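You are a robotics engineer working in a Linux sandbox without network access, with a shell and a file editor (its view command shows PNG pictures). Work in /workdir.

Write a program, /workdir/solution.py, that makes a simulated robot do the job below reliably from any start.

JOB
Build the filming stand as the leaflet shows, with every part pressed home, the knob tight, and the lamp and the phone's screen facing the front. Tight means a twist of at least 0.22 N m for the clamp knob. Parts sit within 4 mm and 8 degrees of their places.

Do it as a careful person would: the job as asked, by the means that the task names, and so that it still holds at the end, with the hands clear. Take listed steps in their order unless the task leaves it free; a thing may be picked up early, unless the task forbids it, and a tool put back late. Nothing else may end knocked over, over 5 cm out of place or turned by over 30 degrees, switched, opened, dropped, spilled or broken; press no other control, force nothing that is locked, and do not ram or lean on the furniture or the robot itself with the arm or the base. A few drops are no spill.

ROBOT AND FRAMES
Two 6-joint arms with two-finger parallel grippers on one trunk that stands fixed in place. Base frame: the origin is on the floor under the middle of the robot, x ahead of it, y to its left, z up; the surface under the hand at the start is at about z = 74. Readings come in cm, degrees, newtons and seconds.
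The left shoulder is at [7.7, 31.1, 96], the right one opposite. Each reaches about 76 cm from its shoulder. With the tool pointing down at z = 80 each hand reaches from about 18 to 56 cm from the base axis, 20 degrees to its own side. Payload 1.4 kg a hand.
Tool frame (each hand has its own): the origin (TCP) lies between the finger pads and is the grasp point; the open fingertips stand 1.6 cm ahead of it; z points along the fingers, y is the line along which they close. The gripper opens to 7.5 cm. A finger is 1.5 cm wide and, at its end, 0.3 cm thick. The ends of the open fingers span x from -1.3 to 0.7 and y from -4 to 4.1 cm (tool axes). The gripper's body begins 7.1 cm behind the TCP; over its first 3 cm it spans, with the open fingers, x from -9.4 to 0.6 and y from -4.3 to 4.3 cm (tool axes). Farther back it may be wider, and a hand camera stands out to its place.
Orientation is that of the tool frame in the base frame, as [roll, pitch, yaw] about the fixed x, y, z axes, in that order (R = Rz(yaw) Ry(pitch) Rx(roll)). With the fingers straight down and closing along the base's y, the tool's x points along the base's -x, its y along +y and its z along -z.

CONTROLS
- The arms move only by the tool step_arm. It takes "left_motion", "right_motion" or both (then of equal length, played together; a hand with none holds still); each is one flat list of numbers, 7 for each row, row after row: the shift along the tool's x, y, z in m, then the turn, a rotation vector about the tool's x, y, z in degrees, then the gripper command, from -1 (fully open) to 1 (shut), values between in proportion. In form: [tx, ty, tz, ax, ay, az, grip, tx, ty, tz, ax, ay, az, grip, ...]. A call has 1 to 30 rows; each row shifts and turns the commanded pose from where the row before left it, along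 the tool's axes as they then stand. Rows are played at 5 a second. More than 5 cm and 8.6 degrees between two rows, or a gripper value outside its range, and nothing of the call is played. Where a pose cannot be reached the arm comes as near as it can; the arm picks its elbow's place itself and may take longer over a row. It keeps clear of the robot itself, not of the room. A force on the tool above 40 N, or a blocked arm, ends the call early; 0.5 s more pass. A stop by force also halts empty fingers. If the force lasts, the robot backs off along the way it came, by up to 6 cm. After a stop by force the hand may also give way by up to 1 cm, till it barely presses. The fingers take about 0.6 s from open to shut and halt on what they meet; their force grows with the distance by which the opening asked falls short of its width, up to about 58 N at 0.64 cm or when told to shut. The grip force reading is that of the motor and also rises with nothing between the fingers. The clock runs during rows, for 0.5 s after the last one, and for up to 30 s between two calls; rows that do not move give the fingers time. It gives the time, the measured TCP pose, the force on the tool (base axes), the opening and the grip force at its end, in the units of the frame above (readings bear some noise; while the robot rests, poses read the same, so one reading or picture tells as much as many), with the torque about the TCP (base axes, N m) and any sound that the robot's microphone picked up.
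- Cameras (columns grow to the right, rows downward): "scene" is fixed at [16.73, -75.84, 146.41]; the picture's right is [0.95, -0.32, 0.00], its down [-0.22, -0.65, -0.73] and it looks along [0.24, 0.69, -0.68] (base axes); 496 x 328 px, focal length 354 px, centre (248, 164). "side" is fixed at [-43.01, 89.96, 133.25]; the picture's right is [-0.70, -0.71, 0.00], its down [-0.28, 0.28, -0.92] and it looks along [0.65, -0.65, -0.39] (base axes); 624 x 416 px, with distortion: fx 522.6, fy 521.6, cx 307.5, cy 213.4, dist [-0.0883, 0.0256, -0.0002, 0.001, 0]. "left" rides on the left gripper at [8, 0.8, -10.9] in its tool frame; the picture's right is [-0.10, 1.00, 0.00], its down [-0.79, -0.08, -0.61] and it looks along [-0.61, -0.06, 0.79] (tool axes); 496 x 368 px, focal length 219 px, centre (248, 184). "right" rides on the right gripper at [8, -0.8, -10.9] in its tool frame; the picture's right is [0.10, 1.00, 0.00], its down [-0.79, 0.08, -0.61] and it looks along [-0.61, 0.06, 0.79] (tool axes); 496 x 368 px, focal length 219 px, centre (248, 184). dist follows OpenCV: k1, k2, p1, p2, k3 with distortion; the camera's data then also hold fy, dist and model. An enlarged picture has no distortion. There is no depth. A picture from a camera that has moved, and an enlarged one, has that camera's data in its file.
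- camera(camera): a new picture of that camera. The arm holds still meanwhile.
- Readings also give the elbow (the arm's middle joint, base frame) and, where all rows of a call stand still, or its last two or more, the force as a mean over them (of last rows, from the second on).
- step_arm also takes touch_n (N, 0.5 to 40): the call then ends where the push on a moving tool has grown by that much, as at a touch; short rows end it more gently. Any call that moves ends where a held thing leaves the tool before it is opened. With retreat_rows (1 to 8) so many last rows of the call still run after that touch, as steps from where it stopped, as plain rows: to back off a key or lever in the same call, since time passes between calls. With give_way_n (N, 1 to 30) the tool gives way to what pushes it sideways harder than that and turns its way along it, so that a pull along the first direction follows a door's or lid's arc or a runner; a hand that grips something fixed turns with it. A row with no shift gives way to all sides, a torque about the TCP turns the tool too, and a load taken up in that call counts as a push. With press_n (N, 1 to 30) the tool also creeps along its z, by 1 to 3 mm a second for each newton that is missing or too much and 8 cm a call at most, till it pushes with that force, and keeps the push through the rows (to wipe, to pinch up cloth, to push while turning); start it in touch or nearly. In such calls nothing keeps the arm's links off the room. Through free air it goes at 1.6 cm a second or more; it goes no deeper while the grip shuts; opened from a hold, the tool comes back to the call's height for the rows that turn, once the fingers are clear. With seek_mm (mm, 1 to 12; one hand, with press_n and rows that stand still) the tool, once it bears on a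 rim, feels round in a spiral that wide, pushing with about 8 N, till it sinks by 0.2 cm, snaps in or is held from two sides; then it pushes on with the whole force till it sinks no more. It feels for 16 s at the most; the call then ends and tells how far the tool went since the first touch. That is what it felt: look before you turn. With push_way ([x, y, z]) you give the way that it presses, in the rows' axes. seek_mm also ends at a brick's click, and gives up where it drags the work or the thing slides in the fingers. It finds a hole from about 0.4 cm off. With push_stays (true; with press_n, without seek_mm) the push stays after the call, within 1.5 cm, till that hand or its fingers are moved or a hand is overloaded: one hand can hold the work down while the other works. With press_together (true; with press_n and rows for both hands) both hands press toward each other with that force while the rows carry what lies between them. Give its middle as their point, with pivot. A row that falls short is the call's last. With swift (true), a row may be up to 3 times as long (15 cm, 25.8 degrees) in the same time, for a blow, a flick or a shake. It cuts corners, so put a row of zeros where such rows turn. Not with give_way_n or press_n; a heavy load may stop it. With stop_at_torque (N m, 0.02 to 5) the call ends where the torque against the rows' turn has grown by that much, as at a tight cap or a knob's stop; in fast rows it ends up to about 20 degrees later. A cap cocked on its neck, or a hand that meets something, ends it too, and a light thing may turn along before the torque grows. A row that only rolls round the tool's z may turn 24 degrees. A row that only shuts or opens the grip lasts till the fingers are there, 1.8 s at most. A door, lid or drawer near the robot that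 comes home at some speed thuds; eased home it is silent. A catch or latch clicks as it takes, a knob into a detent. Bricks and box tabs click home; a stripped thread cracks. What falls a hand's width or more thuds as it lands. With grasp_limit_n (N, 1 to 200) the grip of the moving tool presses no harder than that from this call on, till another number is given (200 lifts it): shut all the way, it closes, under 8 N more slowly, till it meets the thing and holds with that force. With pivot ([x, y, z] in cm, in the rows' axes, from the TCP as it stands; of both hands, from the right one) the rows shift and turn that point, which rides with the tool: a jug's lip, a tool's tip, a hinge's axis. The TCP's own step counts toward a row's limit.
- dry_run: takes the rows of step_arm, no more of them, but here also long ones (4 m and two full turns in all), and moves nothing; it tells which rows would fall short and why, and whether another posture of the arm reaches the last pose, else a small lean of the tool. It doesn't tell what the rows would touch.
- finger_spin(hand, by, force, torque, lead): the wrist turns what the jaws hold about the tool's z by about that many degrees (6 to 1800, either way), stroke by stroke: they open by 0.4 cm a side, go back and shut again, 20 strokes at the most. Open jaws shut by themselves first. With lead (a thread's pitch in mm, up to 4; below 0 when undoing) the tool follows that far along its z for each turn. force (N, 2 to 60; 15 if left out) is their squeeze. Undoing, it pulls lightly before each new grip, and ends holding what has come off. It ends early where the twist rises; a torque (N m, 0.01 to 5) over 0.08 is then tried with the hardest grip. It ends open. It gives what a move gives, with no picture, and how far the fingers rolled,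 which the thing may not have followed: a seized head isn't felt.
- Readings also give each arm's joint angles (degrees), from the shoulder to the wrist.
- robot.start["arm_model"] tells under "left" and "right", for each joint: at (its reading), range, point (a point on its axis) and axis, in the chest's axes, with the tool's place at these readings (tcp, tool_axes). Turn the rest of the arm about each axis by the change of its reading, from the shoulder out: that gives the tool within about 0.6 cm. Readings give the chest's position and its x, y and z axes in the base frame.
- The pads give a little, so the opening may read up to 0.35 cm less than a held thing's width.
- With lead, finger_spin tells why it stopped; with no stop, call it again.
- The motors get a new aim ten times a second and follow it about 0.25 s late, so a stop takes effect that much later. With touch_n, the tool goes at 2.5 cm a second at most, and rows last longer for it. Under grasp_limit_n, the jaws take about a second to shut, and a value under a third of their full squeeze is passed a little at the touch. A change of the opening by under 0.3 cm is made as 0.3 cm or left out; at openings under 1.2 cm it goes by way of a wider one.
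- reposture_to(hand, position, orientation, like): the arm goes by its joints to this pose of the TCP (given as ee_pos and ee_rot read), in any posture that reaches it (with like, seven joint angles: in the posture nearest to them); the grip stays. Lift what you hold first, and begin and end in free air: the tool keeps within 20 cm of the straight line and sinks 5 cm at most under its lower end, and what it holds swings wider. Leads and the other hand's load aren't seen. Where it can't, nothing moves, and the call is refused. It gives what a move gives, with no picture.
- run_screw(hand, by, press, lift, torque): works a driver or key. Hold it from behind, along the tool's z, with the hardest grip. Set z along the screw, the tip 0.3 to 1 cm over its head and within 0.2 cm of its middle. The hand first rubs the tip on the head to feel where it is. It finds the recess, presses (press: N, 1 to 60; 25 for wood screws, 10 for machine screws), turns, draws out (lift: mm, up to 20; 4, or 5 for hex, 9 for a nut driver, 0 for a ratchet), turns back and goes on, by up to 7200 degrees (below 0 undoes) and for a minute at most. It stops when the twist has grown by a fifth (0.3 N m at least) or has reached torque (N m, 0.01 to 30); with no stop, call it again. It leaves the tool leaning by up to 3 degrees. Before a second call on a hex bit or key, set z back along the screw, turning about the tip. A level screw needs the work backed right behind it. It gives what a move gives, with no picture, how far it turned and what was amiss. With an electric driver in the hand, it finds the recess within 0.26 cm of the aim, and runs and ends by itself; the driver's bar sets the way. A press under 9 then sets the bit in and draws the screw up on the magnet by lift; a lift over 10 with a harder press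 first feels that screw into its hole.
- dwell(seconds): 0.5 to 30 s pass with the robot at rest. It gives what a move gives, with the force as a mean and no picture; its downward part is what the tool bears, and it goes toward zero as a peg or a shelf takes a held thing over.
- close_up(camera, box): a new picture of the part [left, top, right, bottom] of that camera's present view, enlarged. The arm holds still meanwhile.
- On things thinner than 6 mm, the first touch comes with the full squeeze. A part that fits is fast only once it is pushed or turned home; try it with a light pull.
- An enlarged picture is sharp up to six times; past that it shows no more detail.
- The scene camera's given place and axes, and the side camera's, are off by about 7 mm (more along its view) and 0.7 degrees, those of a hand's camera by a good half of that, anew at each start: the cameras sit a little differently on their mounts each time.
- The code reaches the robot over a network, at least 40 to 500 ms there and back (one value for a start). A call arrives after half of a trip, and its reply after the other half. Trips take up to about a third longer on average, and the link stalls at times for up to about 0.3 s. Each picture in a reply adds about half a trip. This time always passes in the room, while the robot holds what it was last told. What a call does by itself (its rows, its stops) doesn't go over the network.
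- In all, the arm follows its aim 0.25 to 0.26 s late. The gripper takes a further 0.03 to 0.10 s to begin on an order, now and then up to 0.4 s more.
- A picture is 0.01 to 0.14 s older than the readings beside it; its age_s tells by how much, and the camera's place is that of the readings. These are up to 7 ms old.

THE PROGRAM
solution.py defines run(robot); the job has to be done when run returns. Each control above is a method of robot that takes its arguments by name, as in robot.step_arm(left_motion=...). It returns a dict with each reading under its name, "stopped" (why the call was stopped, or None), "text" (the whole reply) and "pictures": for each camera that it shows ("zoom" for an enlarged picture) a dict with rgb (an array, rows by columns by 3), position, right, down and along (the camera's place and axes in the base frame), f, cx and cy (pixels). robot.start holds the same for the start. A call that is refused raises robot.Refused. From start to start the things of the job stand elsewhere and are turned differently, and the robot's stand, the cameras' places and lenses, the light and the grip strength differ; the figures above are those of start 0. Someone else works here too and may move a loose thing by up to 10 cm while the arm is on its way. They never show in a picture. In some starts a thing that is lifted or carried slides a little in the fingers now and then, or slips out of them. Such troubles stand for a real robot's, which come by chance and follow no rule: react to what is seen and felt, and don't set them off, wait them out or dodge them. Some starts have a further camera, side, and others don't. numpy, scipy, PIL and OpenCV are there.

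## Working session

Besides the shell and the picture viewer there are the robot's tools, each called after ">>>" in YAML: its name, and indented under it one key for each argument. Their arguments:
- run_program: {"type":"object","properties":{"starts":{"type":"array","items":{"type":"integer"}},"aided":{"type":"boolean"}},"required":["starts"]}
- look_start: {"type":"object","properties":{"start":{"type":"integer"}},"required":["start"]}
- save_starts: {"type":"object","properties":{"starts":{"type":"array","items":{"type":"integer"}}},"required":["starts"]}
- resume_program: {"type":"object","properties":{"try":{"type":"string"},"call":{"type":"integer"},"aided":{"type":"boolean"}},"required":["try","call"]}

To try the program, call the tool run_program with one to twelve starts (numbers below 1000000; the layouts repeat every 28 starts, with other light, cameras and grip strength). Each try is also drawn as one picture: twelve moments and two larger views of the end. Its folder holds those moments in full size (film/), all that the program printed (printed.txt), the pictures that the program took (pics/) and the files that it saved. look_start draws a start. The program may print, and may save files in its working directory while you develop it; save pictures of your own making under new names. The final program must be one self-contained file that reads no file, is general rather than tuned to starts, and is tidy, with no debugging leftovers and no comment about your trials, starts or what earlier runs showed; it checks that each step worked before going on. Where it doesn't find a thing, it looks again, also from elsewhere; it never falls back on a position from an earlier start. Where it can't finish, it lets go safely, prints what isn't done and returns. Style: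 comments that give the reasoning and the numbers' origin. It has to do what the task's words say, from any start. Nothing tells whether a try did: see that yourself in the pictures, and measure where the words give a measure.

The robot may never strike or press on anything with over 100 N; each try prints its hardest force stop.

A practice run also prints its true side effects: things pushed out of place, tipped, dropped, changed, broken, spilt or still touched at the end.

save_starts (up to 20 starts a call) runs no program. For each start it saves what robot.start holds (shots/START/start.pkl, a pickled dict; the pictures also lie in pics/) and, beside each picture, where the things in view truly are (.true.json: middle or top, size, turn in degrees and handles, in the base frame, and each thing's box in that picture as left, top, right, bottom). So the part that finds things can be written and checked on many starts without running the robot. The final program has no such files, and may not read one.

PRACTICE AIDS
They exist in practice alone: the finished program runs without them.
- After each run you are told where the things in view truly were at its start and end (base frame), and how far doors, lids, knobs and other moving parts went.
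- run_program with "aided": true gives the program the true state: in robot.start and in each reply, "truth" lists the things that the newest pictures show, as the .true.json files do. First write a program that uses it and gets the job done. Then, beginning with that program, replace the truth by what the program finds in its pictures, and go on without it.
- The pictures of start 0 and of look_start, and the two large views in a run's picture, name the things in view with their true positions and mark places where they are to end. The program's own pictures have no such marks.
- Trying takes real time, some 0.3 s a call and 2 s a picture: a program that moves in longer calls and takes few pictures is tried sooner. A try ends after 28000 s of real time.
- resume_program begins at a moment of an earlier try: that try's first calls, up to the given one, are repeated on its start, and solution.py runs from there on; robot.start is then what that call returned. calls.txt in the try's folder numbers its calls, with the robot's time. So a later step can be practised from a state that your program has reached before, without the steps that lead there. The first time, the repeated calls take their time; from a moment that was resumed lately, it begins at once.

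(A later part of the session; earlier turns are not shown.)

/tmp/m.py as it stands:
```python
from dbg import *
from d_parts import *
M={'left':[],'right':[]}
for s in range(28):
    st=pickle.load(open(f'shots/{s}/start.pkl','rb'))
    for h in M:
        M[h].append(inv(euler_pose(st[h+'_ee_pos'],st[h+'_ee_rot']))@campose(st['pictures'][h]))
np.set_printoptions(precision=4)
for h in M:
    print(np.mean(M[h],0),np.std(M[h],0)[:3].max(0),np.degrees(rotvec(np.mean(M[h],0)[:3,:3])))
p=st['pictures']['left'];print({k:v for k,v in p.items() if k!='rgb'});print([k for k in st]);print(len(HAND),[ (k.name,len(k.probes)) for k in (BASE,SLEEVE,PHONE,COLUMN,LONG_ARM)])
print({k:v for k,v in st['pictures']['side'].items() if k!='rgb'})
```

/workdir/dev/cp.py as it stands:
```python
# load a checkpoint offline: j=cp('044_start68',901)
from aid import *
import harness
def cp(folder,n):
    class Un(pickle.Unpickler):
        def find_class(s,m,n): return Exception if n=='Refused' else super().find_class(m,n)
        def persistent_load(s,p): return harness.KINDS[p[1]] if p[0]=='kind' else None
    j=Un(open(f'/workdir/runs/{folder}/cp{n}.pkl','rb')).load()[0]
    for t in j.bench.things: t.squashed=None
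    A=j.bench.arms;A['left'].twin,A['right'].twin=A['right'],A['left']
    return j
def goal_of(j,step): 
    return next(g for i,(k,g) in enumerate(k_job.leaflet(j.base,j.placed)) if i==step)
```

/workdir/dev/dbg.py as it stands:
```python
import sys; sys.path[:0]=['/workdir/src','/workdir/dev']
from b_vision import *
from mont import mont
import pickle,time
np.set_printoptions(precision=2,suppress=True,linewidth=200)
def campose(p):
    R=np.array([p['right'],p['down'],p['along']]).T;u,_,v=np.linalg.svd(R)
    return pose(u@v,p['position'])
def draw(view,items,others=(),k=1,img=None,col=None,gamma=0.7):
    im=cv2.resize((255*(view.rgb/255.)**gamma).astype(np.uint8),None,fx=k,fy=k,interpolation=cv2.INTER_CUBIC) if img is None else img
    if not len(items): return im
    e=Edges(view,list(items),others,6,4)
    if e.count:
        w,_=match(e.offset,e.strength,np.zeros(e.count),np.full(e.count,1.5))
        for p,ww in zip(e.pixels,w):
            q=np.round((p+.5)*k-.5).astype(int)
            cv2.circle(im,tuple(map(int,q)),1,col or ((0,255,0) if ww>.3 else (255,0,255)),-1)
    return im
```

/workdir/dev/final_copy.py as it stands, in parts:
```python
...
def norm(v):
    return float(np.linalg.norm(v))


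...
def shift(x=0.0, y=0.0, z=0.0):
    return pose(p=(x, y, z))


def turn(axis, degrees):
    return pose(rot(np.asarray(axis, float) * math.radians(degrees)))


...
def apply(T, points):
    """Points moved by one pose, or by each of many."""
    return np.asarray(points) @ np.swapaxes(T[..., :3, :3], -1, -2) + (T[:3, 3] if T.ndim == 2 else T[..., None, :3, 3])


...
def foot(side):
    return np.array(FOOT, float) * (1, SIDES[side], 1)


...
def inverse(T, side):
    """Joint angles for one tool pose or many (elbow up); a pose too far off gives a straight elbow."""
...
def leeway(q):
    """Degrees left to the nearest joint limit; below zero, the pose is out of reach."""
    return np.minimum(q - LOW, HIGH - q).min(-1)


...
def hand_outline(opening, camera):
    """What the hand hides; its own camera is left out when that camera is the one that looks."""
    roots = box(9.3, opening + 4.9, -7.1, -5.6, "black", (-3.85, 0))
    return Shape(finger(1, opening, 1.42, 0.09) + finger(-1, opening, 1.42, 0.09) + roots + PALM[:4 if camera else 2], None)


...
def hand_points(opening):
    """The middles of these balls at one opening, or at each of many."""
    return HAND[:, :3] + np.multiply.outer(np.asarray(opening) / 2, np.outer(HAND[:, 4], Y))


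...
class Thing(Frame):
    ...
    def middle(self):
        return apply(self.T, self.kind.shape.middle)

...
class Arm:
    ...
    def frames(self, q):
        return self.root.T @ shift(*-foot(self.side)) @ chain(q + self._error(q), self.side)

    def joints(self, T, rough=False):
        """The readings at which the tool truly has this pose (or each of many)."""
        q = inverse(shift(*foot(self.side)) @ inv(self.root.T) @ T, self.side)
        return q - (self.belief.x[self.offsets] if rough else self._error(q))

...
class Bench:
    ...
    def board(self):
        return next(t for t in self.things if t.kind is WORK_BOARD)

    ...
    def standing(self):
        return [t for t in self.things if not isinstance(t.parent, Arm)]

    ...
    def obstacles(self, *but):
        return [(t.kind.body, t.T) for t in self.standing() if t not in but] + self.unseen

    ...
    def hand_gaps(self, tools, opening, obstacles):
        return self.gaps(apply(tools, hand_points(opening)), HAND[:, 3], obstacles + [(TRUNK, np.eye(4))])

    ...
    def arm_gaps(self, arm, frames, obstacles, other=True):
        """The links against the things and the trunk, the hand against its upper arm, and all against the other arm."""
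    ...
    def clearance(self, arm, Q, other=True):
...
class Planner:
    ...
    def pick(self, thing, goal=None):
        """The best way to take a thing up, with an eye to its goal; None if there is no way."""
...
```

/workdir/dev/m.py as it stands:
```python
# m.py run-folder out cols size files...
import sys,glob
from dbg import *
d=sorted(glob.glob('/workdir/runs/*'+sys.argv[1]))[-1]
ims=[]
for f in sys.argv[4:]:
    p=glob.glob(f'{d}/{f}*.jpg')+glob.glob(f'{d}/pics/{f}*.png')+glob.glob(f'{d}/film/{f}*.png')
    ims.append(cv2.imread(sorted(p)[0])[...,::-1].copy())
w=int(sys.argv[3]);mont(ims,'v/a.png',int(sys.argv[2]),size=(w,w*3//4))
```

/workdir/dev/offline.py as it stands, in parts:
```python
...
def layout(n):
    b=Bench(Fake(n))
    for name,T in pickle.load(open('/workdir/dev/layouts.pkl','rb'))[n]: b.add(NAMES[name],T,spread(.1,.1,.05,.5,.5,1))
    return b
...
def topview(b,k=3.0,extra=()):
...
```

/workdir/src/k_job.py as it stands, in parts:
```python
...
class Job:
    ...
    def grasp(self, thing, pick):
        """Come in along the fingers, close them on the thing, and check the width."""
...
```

```bash
cd /workdir && cat dev/offline.py | head -90; cat dev/x8.py dev/x9.py dev/x4.py; cat src/c_kinematics.py | head -70
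```

```text
from dbg import *
from i_search import *
from gt import fulltruth
NAMES={'stand base':BASE,'spacer sleeve':SLEEVE,'short stand arm':SHORT_ARM,'long stand arm':LONG_ARM,'medium stand arm':MEDIUM_ARM,'shutter remote':REMOTE,'square column':COLUMN,'clamp knob':KNOB,'microphone':MICROPHONE,'foam windscreen':WINDSCREEN,'video lamp':LAMP,'phone cradle':CRADLE,'phone':PHONE,'phone block':PHONE_BLOCK,'parts block':PARTS_BLOCK,'work board':WORK_BOARD}
def candidates(t):
    k=NAMES[t['name']];c=pose(p=t['centre']);m=pose(p=-k.shape.middle)
    extra={'medium stand arm':-90,'short stand arm':180}.get(t['name'],0)
    if t['tilt']<1: return [c@turn(Z,t['yaw']+extra)@m]
    if t['tilt']<20: return [c@turn(Z,t['yaw'])@turn(a,t['tilt'])@turn(Z,extra)@m for a in (X,-X,Y,-Y)]
    return [c@turn(Z,t['yaw']+j*90)@turn(Y,t['tilt'])@turn(Z,r)@m for j in range(4) for r in ((90,270) if k in(LAMP,CRADLE) else (0,))]
class Fake:
    class Refused(Exception): pass
    def __init__(s,n): s.start=pickle.load(open(f'/workdir/shots/{n}/start.pkl','rb'))
def scene(n):
    b=Bench(Fake(n))
    for t in fulltruth(n):
        k=NAMES[t['name']];th=b.add(k,candidates(t)[0],spread(.1,.1,.05,.5,.5,1));th.t=t
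    return b
def layout(n):
    b=Bench(Fake(n))
    for name,T in pickle.load(open('/workdir/dev/layouts.pkl','rb'))[n]: b.add(NAMES[name],T,spread(.1,.1,.05,.5,.5,1))
    return b
def get(b,kind): return [t for t in b.things if t.kind is kind]
COL={'black':(20,20,20),'dark':(70,70,70),'white':(255,255,255),'red':(220,30,30),'blue':(30,80,220),'yellow':(240,200,0),'metal':(170,200,210),'light':(235,235,200),'purple':(130,40,190),'orange':(255,120,0),'wood':(190,140,80),'mat':(150,150,150),'led':(255,255,150),'hole':(0,0,0)}
def topview(b,k=3.0,extra=()):
    im=np.full((int(72*k),int(130*k),3),205,np.uint8)
    px=lambda p:np.c_[(65-p[:,1])*k,(80-p[:,0])*k].round().astype(np.int32)
    S=[(apply(t.T,s.corners),COL[s.colour]) for t in b.things for s in t.kind.shape.solids]+[(s.corners,(90,90,110)) for s in TRUNK.solids]
    for c,col in sorted(S,key=lambda e:e[0][:,2].max()): cv2.fillConvexPoly(im,cv2.convexHull(px(c)),col)
    for shape,T in extra:
        for s in shape.solids: cv2.polylines(im,[cv2.convexHull(px(apply(T,s.corners)))],True,(0,160,0))
    for y in(30,-30): cv2.circle(im,tuple(map(int,px(np.array([[6,y]]))[0])),int(42*k),(180,180,220))
    return im
# a layout as it stands when a part's turn has come
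from offline import *
from k_job import ORDER
def at_step(n,kind):
    b=layout(n);gone=ORDER[:ORDER.index(kind)]
    b.things=[t for t in b.things if t.kind not in gone and t.kind is not BASE]
    return b,get(b,kind)[0]
HARD=((4,MICROPHONE),(9,CRADLE),(17,WINDSCREEN),(21,COLUMN),(22,MICROPHONE),(27,SHORT_ARM),(17,MICROPHONE),(3,LONG_ARM),(14,COLUMN),(15,COLUMN))
if __name__=='__main__':
  for n,kind in HARD:
    b,t=at_step(n,kind);p=Planner(b);o=[]
    for _ in range(3):
        k=p.pick(t);o.append('NONE' if k is None else f"{k.arm.side[0]}{k.cost:.0f}{'skew'*k.skewed} sl{slant(t.T@k.grasp):.0f}")
    print(n,kind.name,t.middle.round(1),o,flush=True)
# hard picks only
from aid import *
WANT={9:[CRADLE,SHORT_ARM,MICROPHONE],17:[MICROPHONE,WINDSCREEN],21:[SHORT_ARM,COLUMN],22:[LAMP,MICROPHONE],27:[COLUMN,SHORT_ARM],3:[LONG_ARM,MICROPHONE],14:[COLUMN],15:[COLUMN]}
def go(robot):
  try:
    R=Proxy(robot);hooks(R);patch();j=Job(R);b=j.bench
    L=pickle.load(open('/workdir/dev/layouts.pkl','rb'));tr=[t for t in R.truth if t['name']=='stand base'][0]
    n=min(range(28),key=lambda n:min(norm(apply(T,BASE.shape.middle)-tr['centre']) for name,T in L[n] if name=='stand base'))
    log('layout',n)
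    for name,T in L[n]: b.add(NAMES[name],T,spread(.2,.2,.05,.5,.5,1))
    b.unseen=[(Shape(box(120, 20, 0, 27, "black", (0, 38)), None), b.board.T if b.board.T[0,1]>0 else b.board.T@turn(Z,180))]
    if b.board.T[0,1]<0: b.board.reset(b.room,b.board.T@turn(Z,180),spread(.2,.2,.05,.5,.5,1))
    for t in b.things: t.checked=t.sure=True
    for a in b.arms.values(): b.calibrate_eye(a);b.park(a)
    for side in SIDES:
      for k in (BASE,PHONE_BLOCK,PARTS_BLOCK)[:1+2*(side=='right')]:
        t=b.all(k)[0];a=b.go_look(t.middle,32,busy=b.arms[side].twin);v=b.picture(a.side,t.corners,3)
        for _ in range(2): b.observe(v,t)
      b.park(b.arms[side])
    for k in WANT[n]:
        th=b.all(k)[0];th.checked=False;log('STEP',k.name)
        try: j.attempt(lambda a:j.put_aside(th));log('DONE',k.name)
        except Trouble as e: log('FAILED',e);j.recover()
  except Exception: log(traceback.format_exc())
from offline import *
import sys
for n in map(int,sys.argv[1:]):
    b=layout(n);p=Planner(b);o=[]
    for t in b.things:
        if t.kind.grips and t.kind is not BASE:
            k=p.pick(t)
            if k is None or k.skewed or k.cost>7:
                onb=apply(inv(b.board.T),t.middle)[:2].round(0)
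                o.append(f"{t.name}@{t.middle[:2].round(0)}b{onb} "+('NONE' if k is None else f"{k.arm.side[0]}{k.cost:.0f}{'skew'*k.skewed} sl{slant(t.T@k.grasp):.0f}"))
    if o: print(n,'; '.join(o),flush=True)
from b_vision import *

# --------------------------------------------------------------------------------------
# The arms' geometry, from robot.start["arm_model"]. Both arms are alike once joints 1, 5
# and 6 of the left one are counted the other way round, and joint 5 from its middle.
# --------------------------------------------------------------------------------------
SIDES = {"left": 1, "right": -1}
FOOT, SHOULDER, UPPER_ARM, FOREARM, WRIST, TOOL = (6, 30, 96), 2.0, 26.4, (-6.0, 24.5), 7.4, (4.4, 16.62)
LINKS = [shift(SHOULDER), shift(z=UPPER_ARM), shift(FOREARM[0], 0, FOREARM[1]), shift(z=WRIST), np.eye(4),
         shift(TOOL[0], 0, TOOL[1])]
AXES = (2, 1, 1, 1, 0, 2)
# Joint 1 and joint 3 are held to less than their range: clear of the trunk and of the stretched elbow.
LOW, HIGH = np.array([-110, -60, 28, -88, -88, -118.0]), np.array([110, 110, 170, 88, 88, 118.0])


def foot(side):
    return np.array(FOOT, float) * (1, SIDES[side], 1)


def chain(q, side):
    """Frames of the six links and of the tool, for one row of joint angles or many."""
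    q = np.radians(q)
    T, frames = pose(p=foot(side)), []
    for j, (axis, link) in enumerate(zip(AXES, LINKS)):
        a, b = (axis + 1) % 3, (axis + 2) % 3
        joint = np.tile(np.eye(4), q.shape[:-1] + (1, 1))
        joint[..., a, a] = joint[..., b, b] = np.cos(q[..., j])
        joint[..., b, a] = np.sin(q[..., j])
        joint[..., a, b] = -joint[..., b, a]
        frames.append(T @ joint)
        T = frames[-1] @ link
    return np.stack(frames + [T], -3)


def forward(q, side):
    return chain(q, side)[..., 6, :, :]


def inverse(T, side):
    """Joint angles for one tool pose or many (elbow up); a pose too far off gives a straight elbow."""
    wrist = T[..., :3, 3] - T[..., :3, 0] * TOOL[0] - T[..., :3, 2] * TOOL[1] - foot(side)
    q1 = np.arctan2(wrist[..., 1], wrist[..., 0])
    c, s = np.cos(q1)[..., None], np.sin(q1)[..., None]
    radial, sideways = c * T[..., 0, :3] + s * T[..., 1, :3], c * T[..., 1, :3] - s * T[..., 0, :3]
    pitch = np.arctan2(radial[..., 2], T[..., 2, 2]) % (2 * math.pi)
    r = np.hypot(wrist[..., 0], wrist[..., 1]) - SHOULDER - WRIST * np.sin(pitch)
    z = wrist[..., 2] - WRIST * np.cos(pitch)
    fore = math.hypot(*FOREARM)
    bend = np.arccos(np.clip((r * r + z * z - UPPER_ARM ** 2 - fore ** 2) / (2 * UPPER_ARM * fore), -1, 1))
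    q2 = np.arctan2(r, z) - np.arctan2(fore * np.sin(bend), UPPER_ARM + fore * np.cos(bend))
    q3 = bend - math.atan2(*FOREARM)
    q5, q6 = -np.arcsin(np.clip(sideways[..., 2], -1, 1)), np.arctan2(sideways[..., 0], sideways[..., 1])
    return np.degrees(np.stack([q1, q2, q3, pitch - q2 - q3, q5, q6], -1))


def leeway(q):
    """Degrees left to the nearest joint limit; below zero, the pose is out of reach."""
    return np.minimum(q - LOW, HIGH - q).min(-1)


def joint_axes(frames):
    return np.stack([frames[..., j, :3, axis] for j, axis in enumerate(AXES)], -2)


def joint_twists(frames, point):
    """Columns: the twist about the point that one degree of each joint gives."""
    axes = joint_axes(frames)
    return np.c_[cross(axes, point - frames[:6, :3, 3]), axes].T * math.pi / 180
```

```bash
cd /workdir && cat > dev/y3.py <<'E'
from offline import *
for yaw in (0,45,90):
  o=[]
  for s in (0,10,20,30,40,45,50,55,60,65,70):
    R=turn(Y,-s)@turn(Z,yaw)@turn(Y,180)@turn(Z,180)
    best=0
    for flip in (0,180):
      r=np.arange(40,85,.1);T=np.array([shift(6+x,-30,76)@R@turn(Z,flip) for x in r]);q=inverse(T,'right');ok=leeway(q)>1
      if ok.any() and r[ok].max()>best: best=r[ok].max();low=apply(T[0],hand_points(0.))[:,2]-HAND[:,3];q6=q[ok][-1,5]
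    o.append(f'{s}:{best:.1f}/{76-low.min():.1f}')
  print(yaw,round(q6),*o)
for n in range(28):
    b=layout(n);B=b.board.T if b.board.T[0,1]>0 else b.board.T@turn(Z,180);o=[]
    for t in b.things:
        if t.kind.grips:
            d=min(norm((t.middle-foot(s))[:2]) for s in SIDES)
            if d>59: o.append(f"{t.name[:6]} r{d:.0f} edge{apply(inv(B),t.corners)[:,1].min()-17.5:.1f}")
    print(n,'; '.join(o))
E
./py dev/y3.py
```

```text
0 0 0:48.6/1.5 10:52.8/1.6 20:57.0/1.6 30:61.2/1.6 40:65.2/1.6 45:67.0/1.5 50:68.7/2.0 55:70.2/3.3 60:71.5/4.6 65:72.7/5.9 70:73.6/7.1
45 -44 0:49.8/1.5 10:54.0/1.6 20:58.2/1.6 30:62.3/1.6 40:66.1/1.6 45:67.8/1.6 50:69.4/1.5 55:70.8/1.9 60:72.0/3.1 65:73.0/4.3 70:73.8/5.4
90 89 0:52.8/1.5 10:57.0/1.5 20:61.1/1.5 30:64.9/1.5 40:68.4/1.4 45:69.8/1.3 50:71.1/1.2 55:72.2/1.1 60:73.1/1.0 65:73.8/1.2 70:74.1/1.9
0 
1 
2 
3 long a r63 edge-2.6; sleeve r59 edge-5.5; microp r62 edge-8.0
4 microp r60 edge-8.9; lamp r61 edge-7.9
5 base r60 edge-12.3
6 
7 
8 microp r64 edge-0.9; windsc r60 edge2.3
9 short  r62 edge-6.6; sleeve r61 edge-4.5; microp r65 edge-7.7; cradle r64 edge-1.1
10 short  r59 edge-4.3; column r61 edge-0.1
11 
12 
13 
14 shutte r60 edge-1.7; column r60 edge-1.4
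15 column r60 edge0.3
16 
17 long a r60 edge-9.5; microp r61 edge-2.3; windsc r69 edge2.0
18 medium r59 edge-8.4
19 
20 sleeve r61 edge-5.1
21 short  r64 edge-3.5; column r69 edge-5.2; microp r60 edge-7.4
22 short  r60 edge-4.2
23 column r63 edge-2.6
24 
25 sleeve r60 edge-5.0; microp r60 edge-1.0
26 short  r61 edge-8.7; medium r61 edge-5.7
27 sleeve r62 edge-1.2; short  r65 edge0.7
```

```bash
cd /workdir && sed -n '/STEP cradle/,$p' runs/055_start121/log.txt | grep -v "direct\|CHECK" | cut -c1-200 | head -40; ls runs/055_start121/o*.jpg | tail -12
```

```text
[705 t=1604 cpu=162] STEP cradle 
  adopt cradle 0.33 clear [ 69.2 -18.   75.1] tilt 94 1 views
[709 t=1618 cpu=175] SAYS Trying again: no way to take the cradle.
[710 t=1633 cpu=175] STEP cradle 
  adopt cradle 0.33  [ 69.9 -18.3  74. ] tilt 73 1 views
  adopt cradle 0.36 clear [ 69.2 -18.   75.4] tilt 92 2 views
[714 t=1641 cpu=191] SAYS Trying again: no way to take the cradle.
[715 t=1658 cpu=191] STEP cradle afresh
  adopt cradle 0.35 clear [ 69.3 -18.   75.2] tilt 90 1 views
[717 t=1661 cpu=206] SAYS Trying again: no way to take the cradle.
[718 t=1677 cpu=206] STEP cradle 
  adopt cradle 0.34  [ 69.4 -17.9  75.2] tilt 90 1 views
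  adopt cradle 0.40 clear [ 69.4 -17.9  75.2] tilt 90 2 views
[722 t=1684 cpu=215] GRASP cradle right cost 21.2 slant 47 skew at [ 69.4 -17.9  75.2] grip [ 5.69 -1.55  1.65]
  o179 [725] cradle sup 0.72 n 237 d [-0.05  0.14 -0.04  0.61  0.45  0.13] true [68.8, -18.0, 75.2] yaw 92.0 tilt 90 est-true [0.57 0.08 0.  ]
  settle 3 calls: [ 0.3   0.23  0.22  0.15 -0.75  0.43] -> [ 0.01  0.09 -0.1  -0.11 -0.01 -0.03]
  settle 6 calls: [ 0.03  0.13 -0.26 -0.29 -0.2   0.01] -> [-0.16  0.04 -0.27 -0.55  0.6  -0.18]
[737 t=1719 cpu=215] SAYS Trying again: the fingers did not close on the cradle as planned.
[740 t=1724 cpu=215] STEP cradle afresh
  adopt cradle 0.44 clear [ 71.2 -17.2  75. ] tilt 90 1 views
[742 t=1728 cpu=228] GRASP cradle right cost 27.3 slant 46 skew at [ 71.2 -17.2  75. ] grip [ 5.49 -1.43  1.54]
  o181 [744] cradle sup 0.75 n 213 d [-0.24  0.08 -0.08 -0.44  0.34 -0.13] true [70.4, -17.4, 74.9] yaw 98.0 tilt 90 est-true [0.69 0.21 0.06]
  settle 5 calls: [ 0.19  0.    0.08 -0.33 -0.48  0.09] -> [ 0.13  0.09 -0.08 -0.02 -0.48  0.16]
  settle 6 calls: [-0.05  0.15 -0.23 -0.1   0.22  0.26] -> [-0.16 -0.03 -0.12 -0.53  1.23 -0.24]
[758 t=1766 cpu=228] SAYS Trying again: the fingers did not close on the cradle as planned.
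[761 t=1771 cpu=228] STEP cradle 
  adopt cradle 0.44 clear [ 72.9 -16.9  74.9] tilt 90 1 views
[763 t=1774 cpu=241] SAYS Trying again: no way to take the cradle.
[763 t=1774 cpu=241] SAYS Giving up: six tries have failed. Not done: cradle, lamp, microphone, phone, windscreen
runs/055_start121/o163.jpg
runs/055_start121/o164.jpg
runs/055_start121/o165.jpg
runs/055_start121/o166.jpg
runs/055_start121/o167.jpg
runs/055_start121/o168.jpg
runs/055_start121/o169.jpg
runs/055_start121/o170.jpg
runs/055_start121/o171.jpg
runs/055_start121/o172.jpg
runs/055_start121/o179.jpg
runs/055_start121/o181.jpg
```

```bash
cd /workdir && ./py dev/m.py 055_start121 3 420 707 721 o179 742 o181 763 2>&1 | tail -1; ls runs/055_start121/pics | grep "^7[0-9][0-9].*png" | tr '\n' ' '
```

```text
IndexError: list index out of range
702_zoom.png 710_zoom.png 718_zoom.png 728_zoom.png 736_zoom.png 744_zoom.png 757_zoom.png 764_zoom.png 767_zoom.png 769_zoom.png 772_zoom.png 775_zoom.png 778_zoom.png 781_zoom.png 798_zoom.png 
```

```bash
cd /workdir && ./py dev/m.py 055_start121 3 420 764 775 o179 798 o181 781 2>&1 | tail -1
```

```text
(no output)
```

View /workdir/v/a.png

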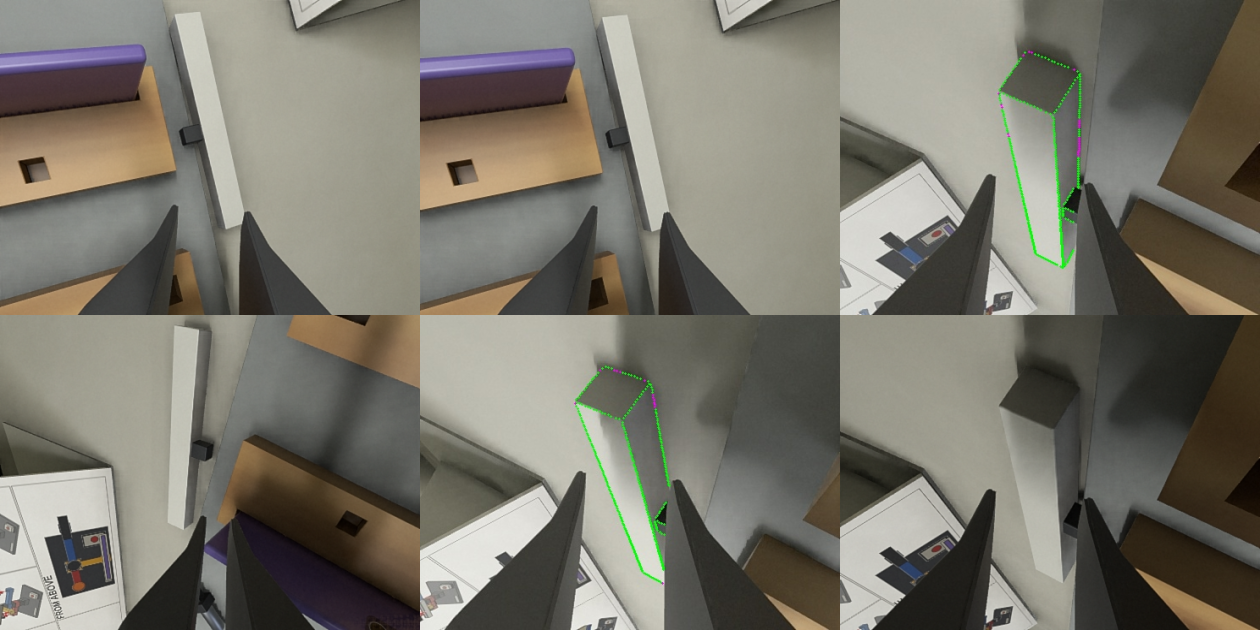

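```bash
cd /workdir && cat > dev/y4.py <<'E'
from cp import *
j=cp('055_start122',810);b=j.bench;th=b.all(MICROPHONE)[0];g=goal_of(j,11)
p=j.planner.pick(th,g);a=p.arm;a.opening=p.opening
T=th.T@p.grasp@shift(z=-BACK);q=a.joints(T)
print(a.side,th.middle,'q',a.q.round(),q.round(),'clear',b.clearance(a,np.array([a.q,q])),'twin',a.twin.T[:3,3])
fr=a.frames(q[None]);ob=b.obstacles()
print('arm',b.arm_gaps(a,fr,ob,True),b.arm_gaps(a,fr,[],False),'hand',b.hand_gaps(fr[:,6],max(a.width,a.opening),ob),b.hand_gaps(fr[:,6],a.opening,ob),a.width,a.opening)
for t in b.standing():
    print(t.name,t.middle.round(1),b.arm_gaps(a,fr,[(t.kind.body,t.T)],False).round(1),b.hand_gaps(fr[:,6],a.opening,[(t.kind.body,t.T)]).round(1))
for h in (2,4,6,9,12,15):
    Q=a.joints(shift(z=h)@T)[None];print(h,Q.round(),b.clearance(a,Q))
cv2.imwrite('v/a.png',topview(b,6,[(hand_outline(round(a.opening,1),True),T)])[...,::-1])
E
./py dev/y4.py
```

```text
left [ 27.34 -11.32  75.49] q [104. -10. 108.  81.  -1.  -3.] [-61.  31. 112.  10.  10.  61.] clear [2.99 0.45] twin [  1.21 -48.32 100.02]
arm [2.19] [4.] hand [0.45] [0.45] 2.9 2.3
work board [45.7  1.3 74.3] [4.] [1.9]
phone block [ 51.6 -16.9  75.8] [4.] [1.9]
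base [35.1 11.7 76.4] [4.] [1.9]
leaflet [79.5  7.8 88. ] [4.] [1.9]
clamp knob [37.6 11.7 90.9] [4.] [1.9]
sleeve [37.6 11.7 79.4] [4.] [1.9]
microphone [ 27.3 -11.3  75.5] [4.] [1.9]
lamp [37.7  0.3 87.8] [4.] [0.4]
shutter remote [31.7  4.8 76.8] [4.] [1.9]
parts block [ 50.6 -31.9  75.8] [4.] [1.9]
cradle [29.6 11.8 90.2] [2.2] [0.5]
sleeve [37.7 11.7 83.2] [4.] [1.9]
short arm [37.6 15.2 81.3] [4.] [1.9]
sleeve [37.6 11.7 87. ] [4.] [1.9]
long arm [37.6  6.2 85. ] [4.] [0.6]
column [37.6 11.8 83.8] [4.] [1.9]
medium arm [33.9 11.7 88.9] [4.] [1.9]
windscreen [ 36.4 -46.2  75.6] [4.] [1.9]
phone [ 51.6 -14.8  78.9] [4.] [1.9]
2 [[-61.  28. 111.  14.  10.  61.]] [-0.73]
4 [[-61.  26. 109.  18.  10.  61.]] [-0.65]
6 [[-61.  24. 108.  22.  10.  61.]] [-0.39]
9 [[-61.  21. 104.  28.  10.  61.]] [1.3]
12 [[-61.  19. 100.  35.  10.  61.]] [4.]
15 [[-60.  17.  95.  41.  10.  61.]] [4.]
```

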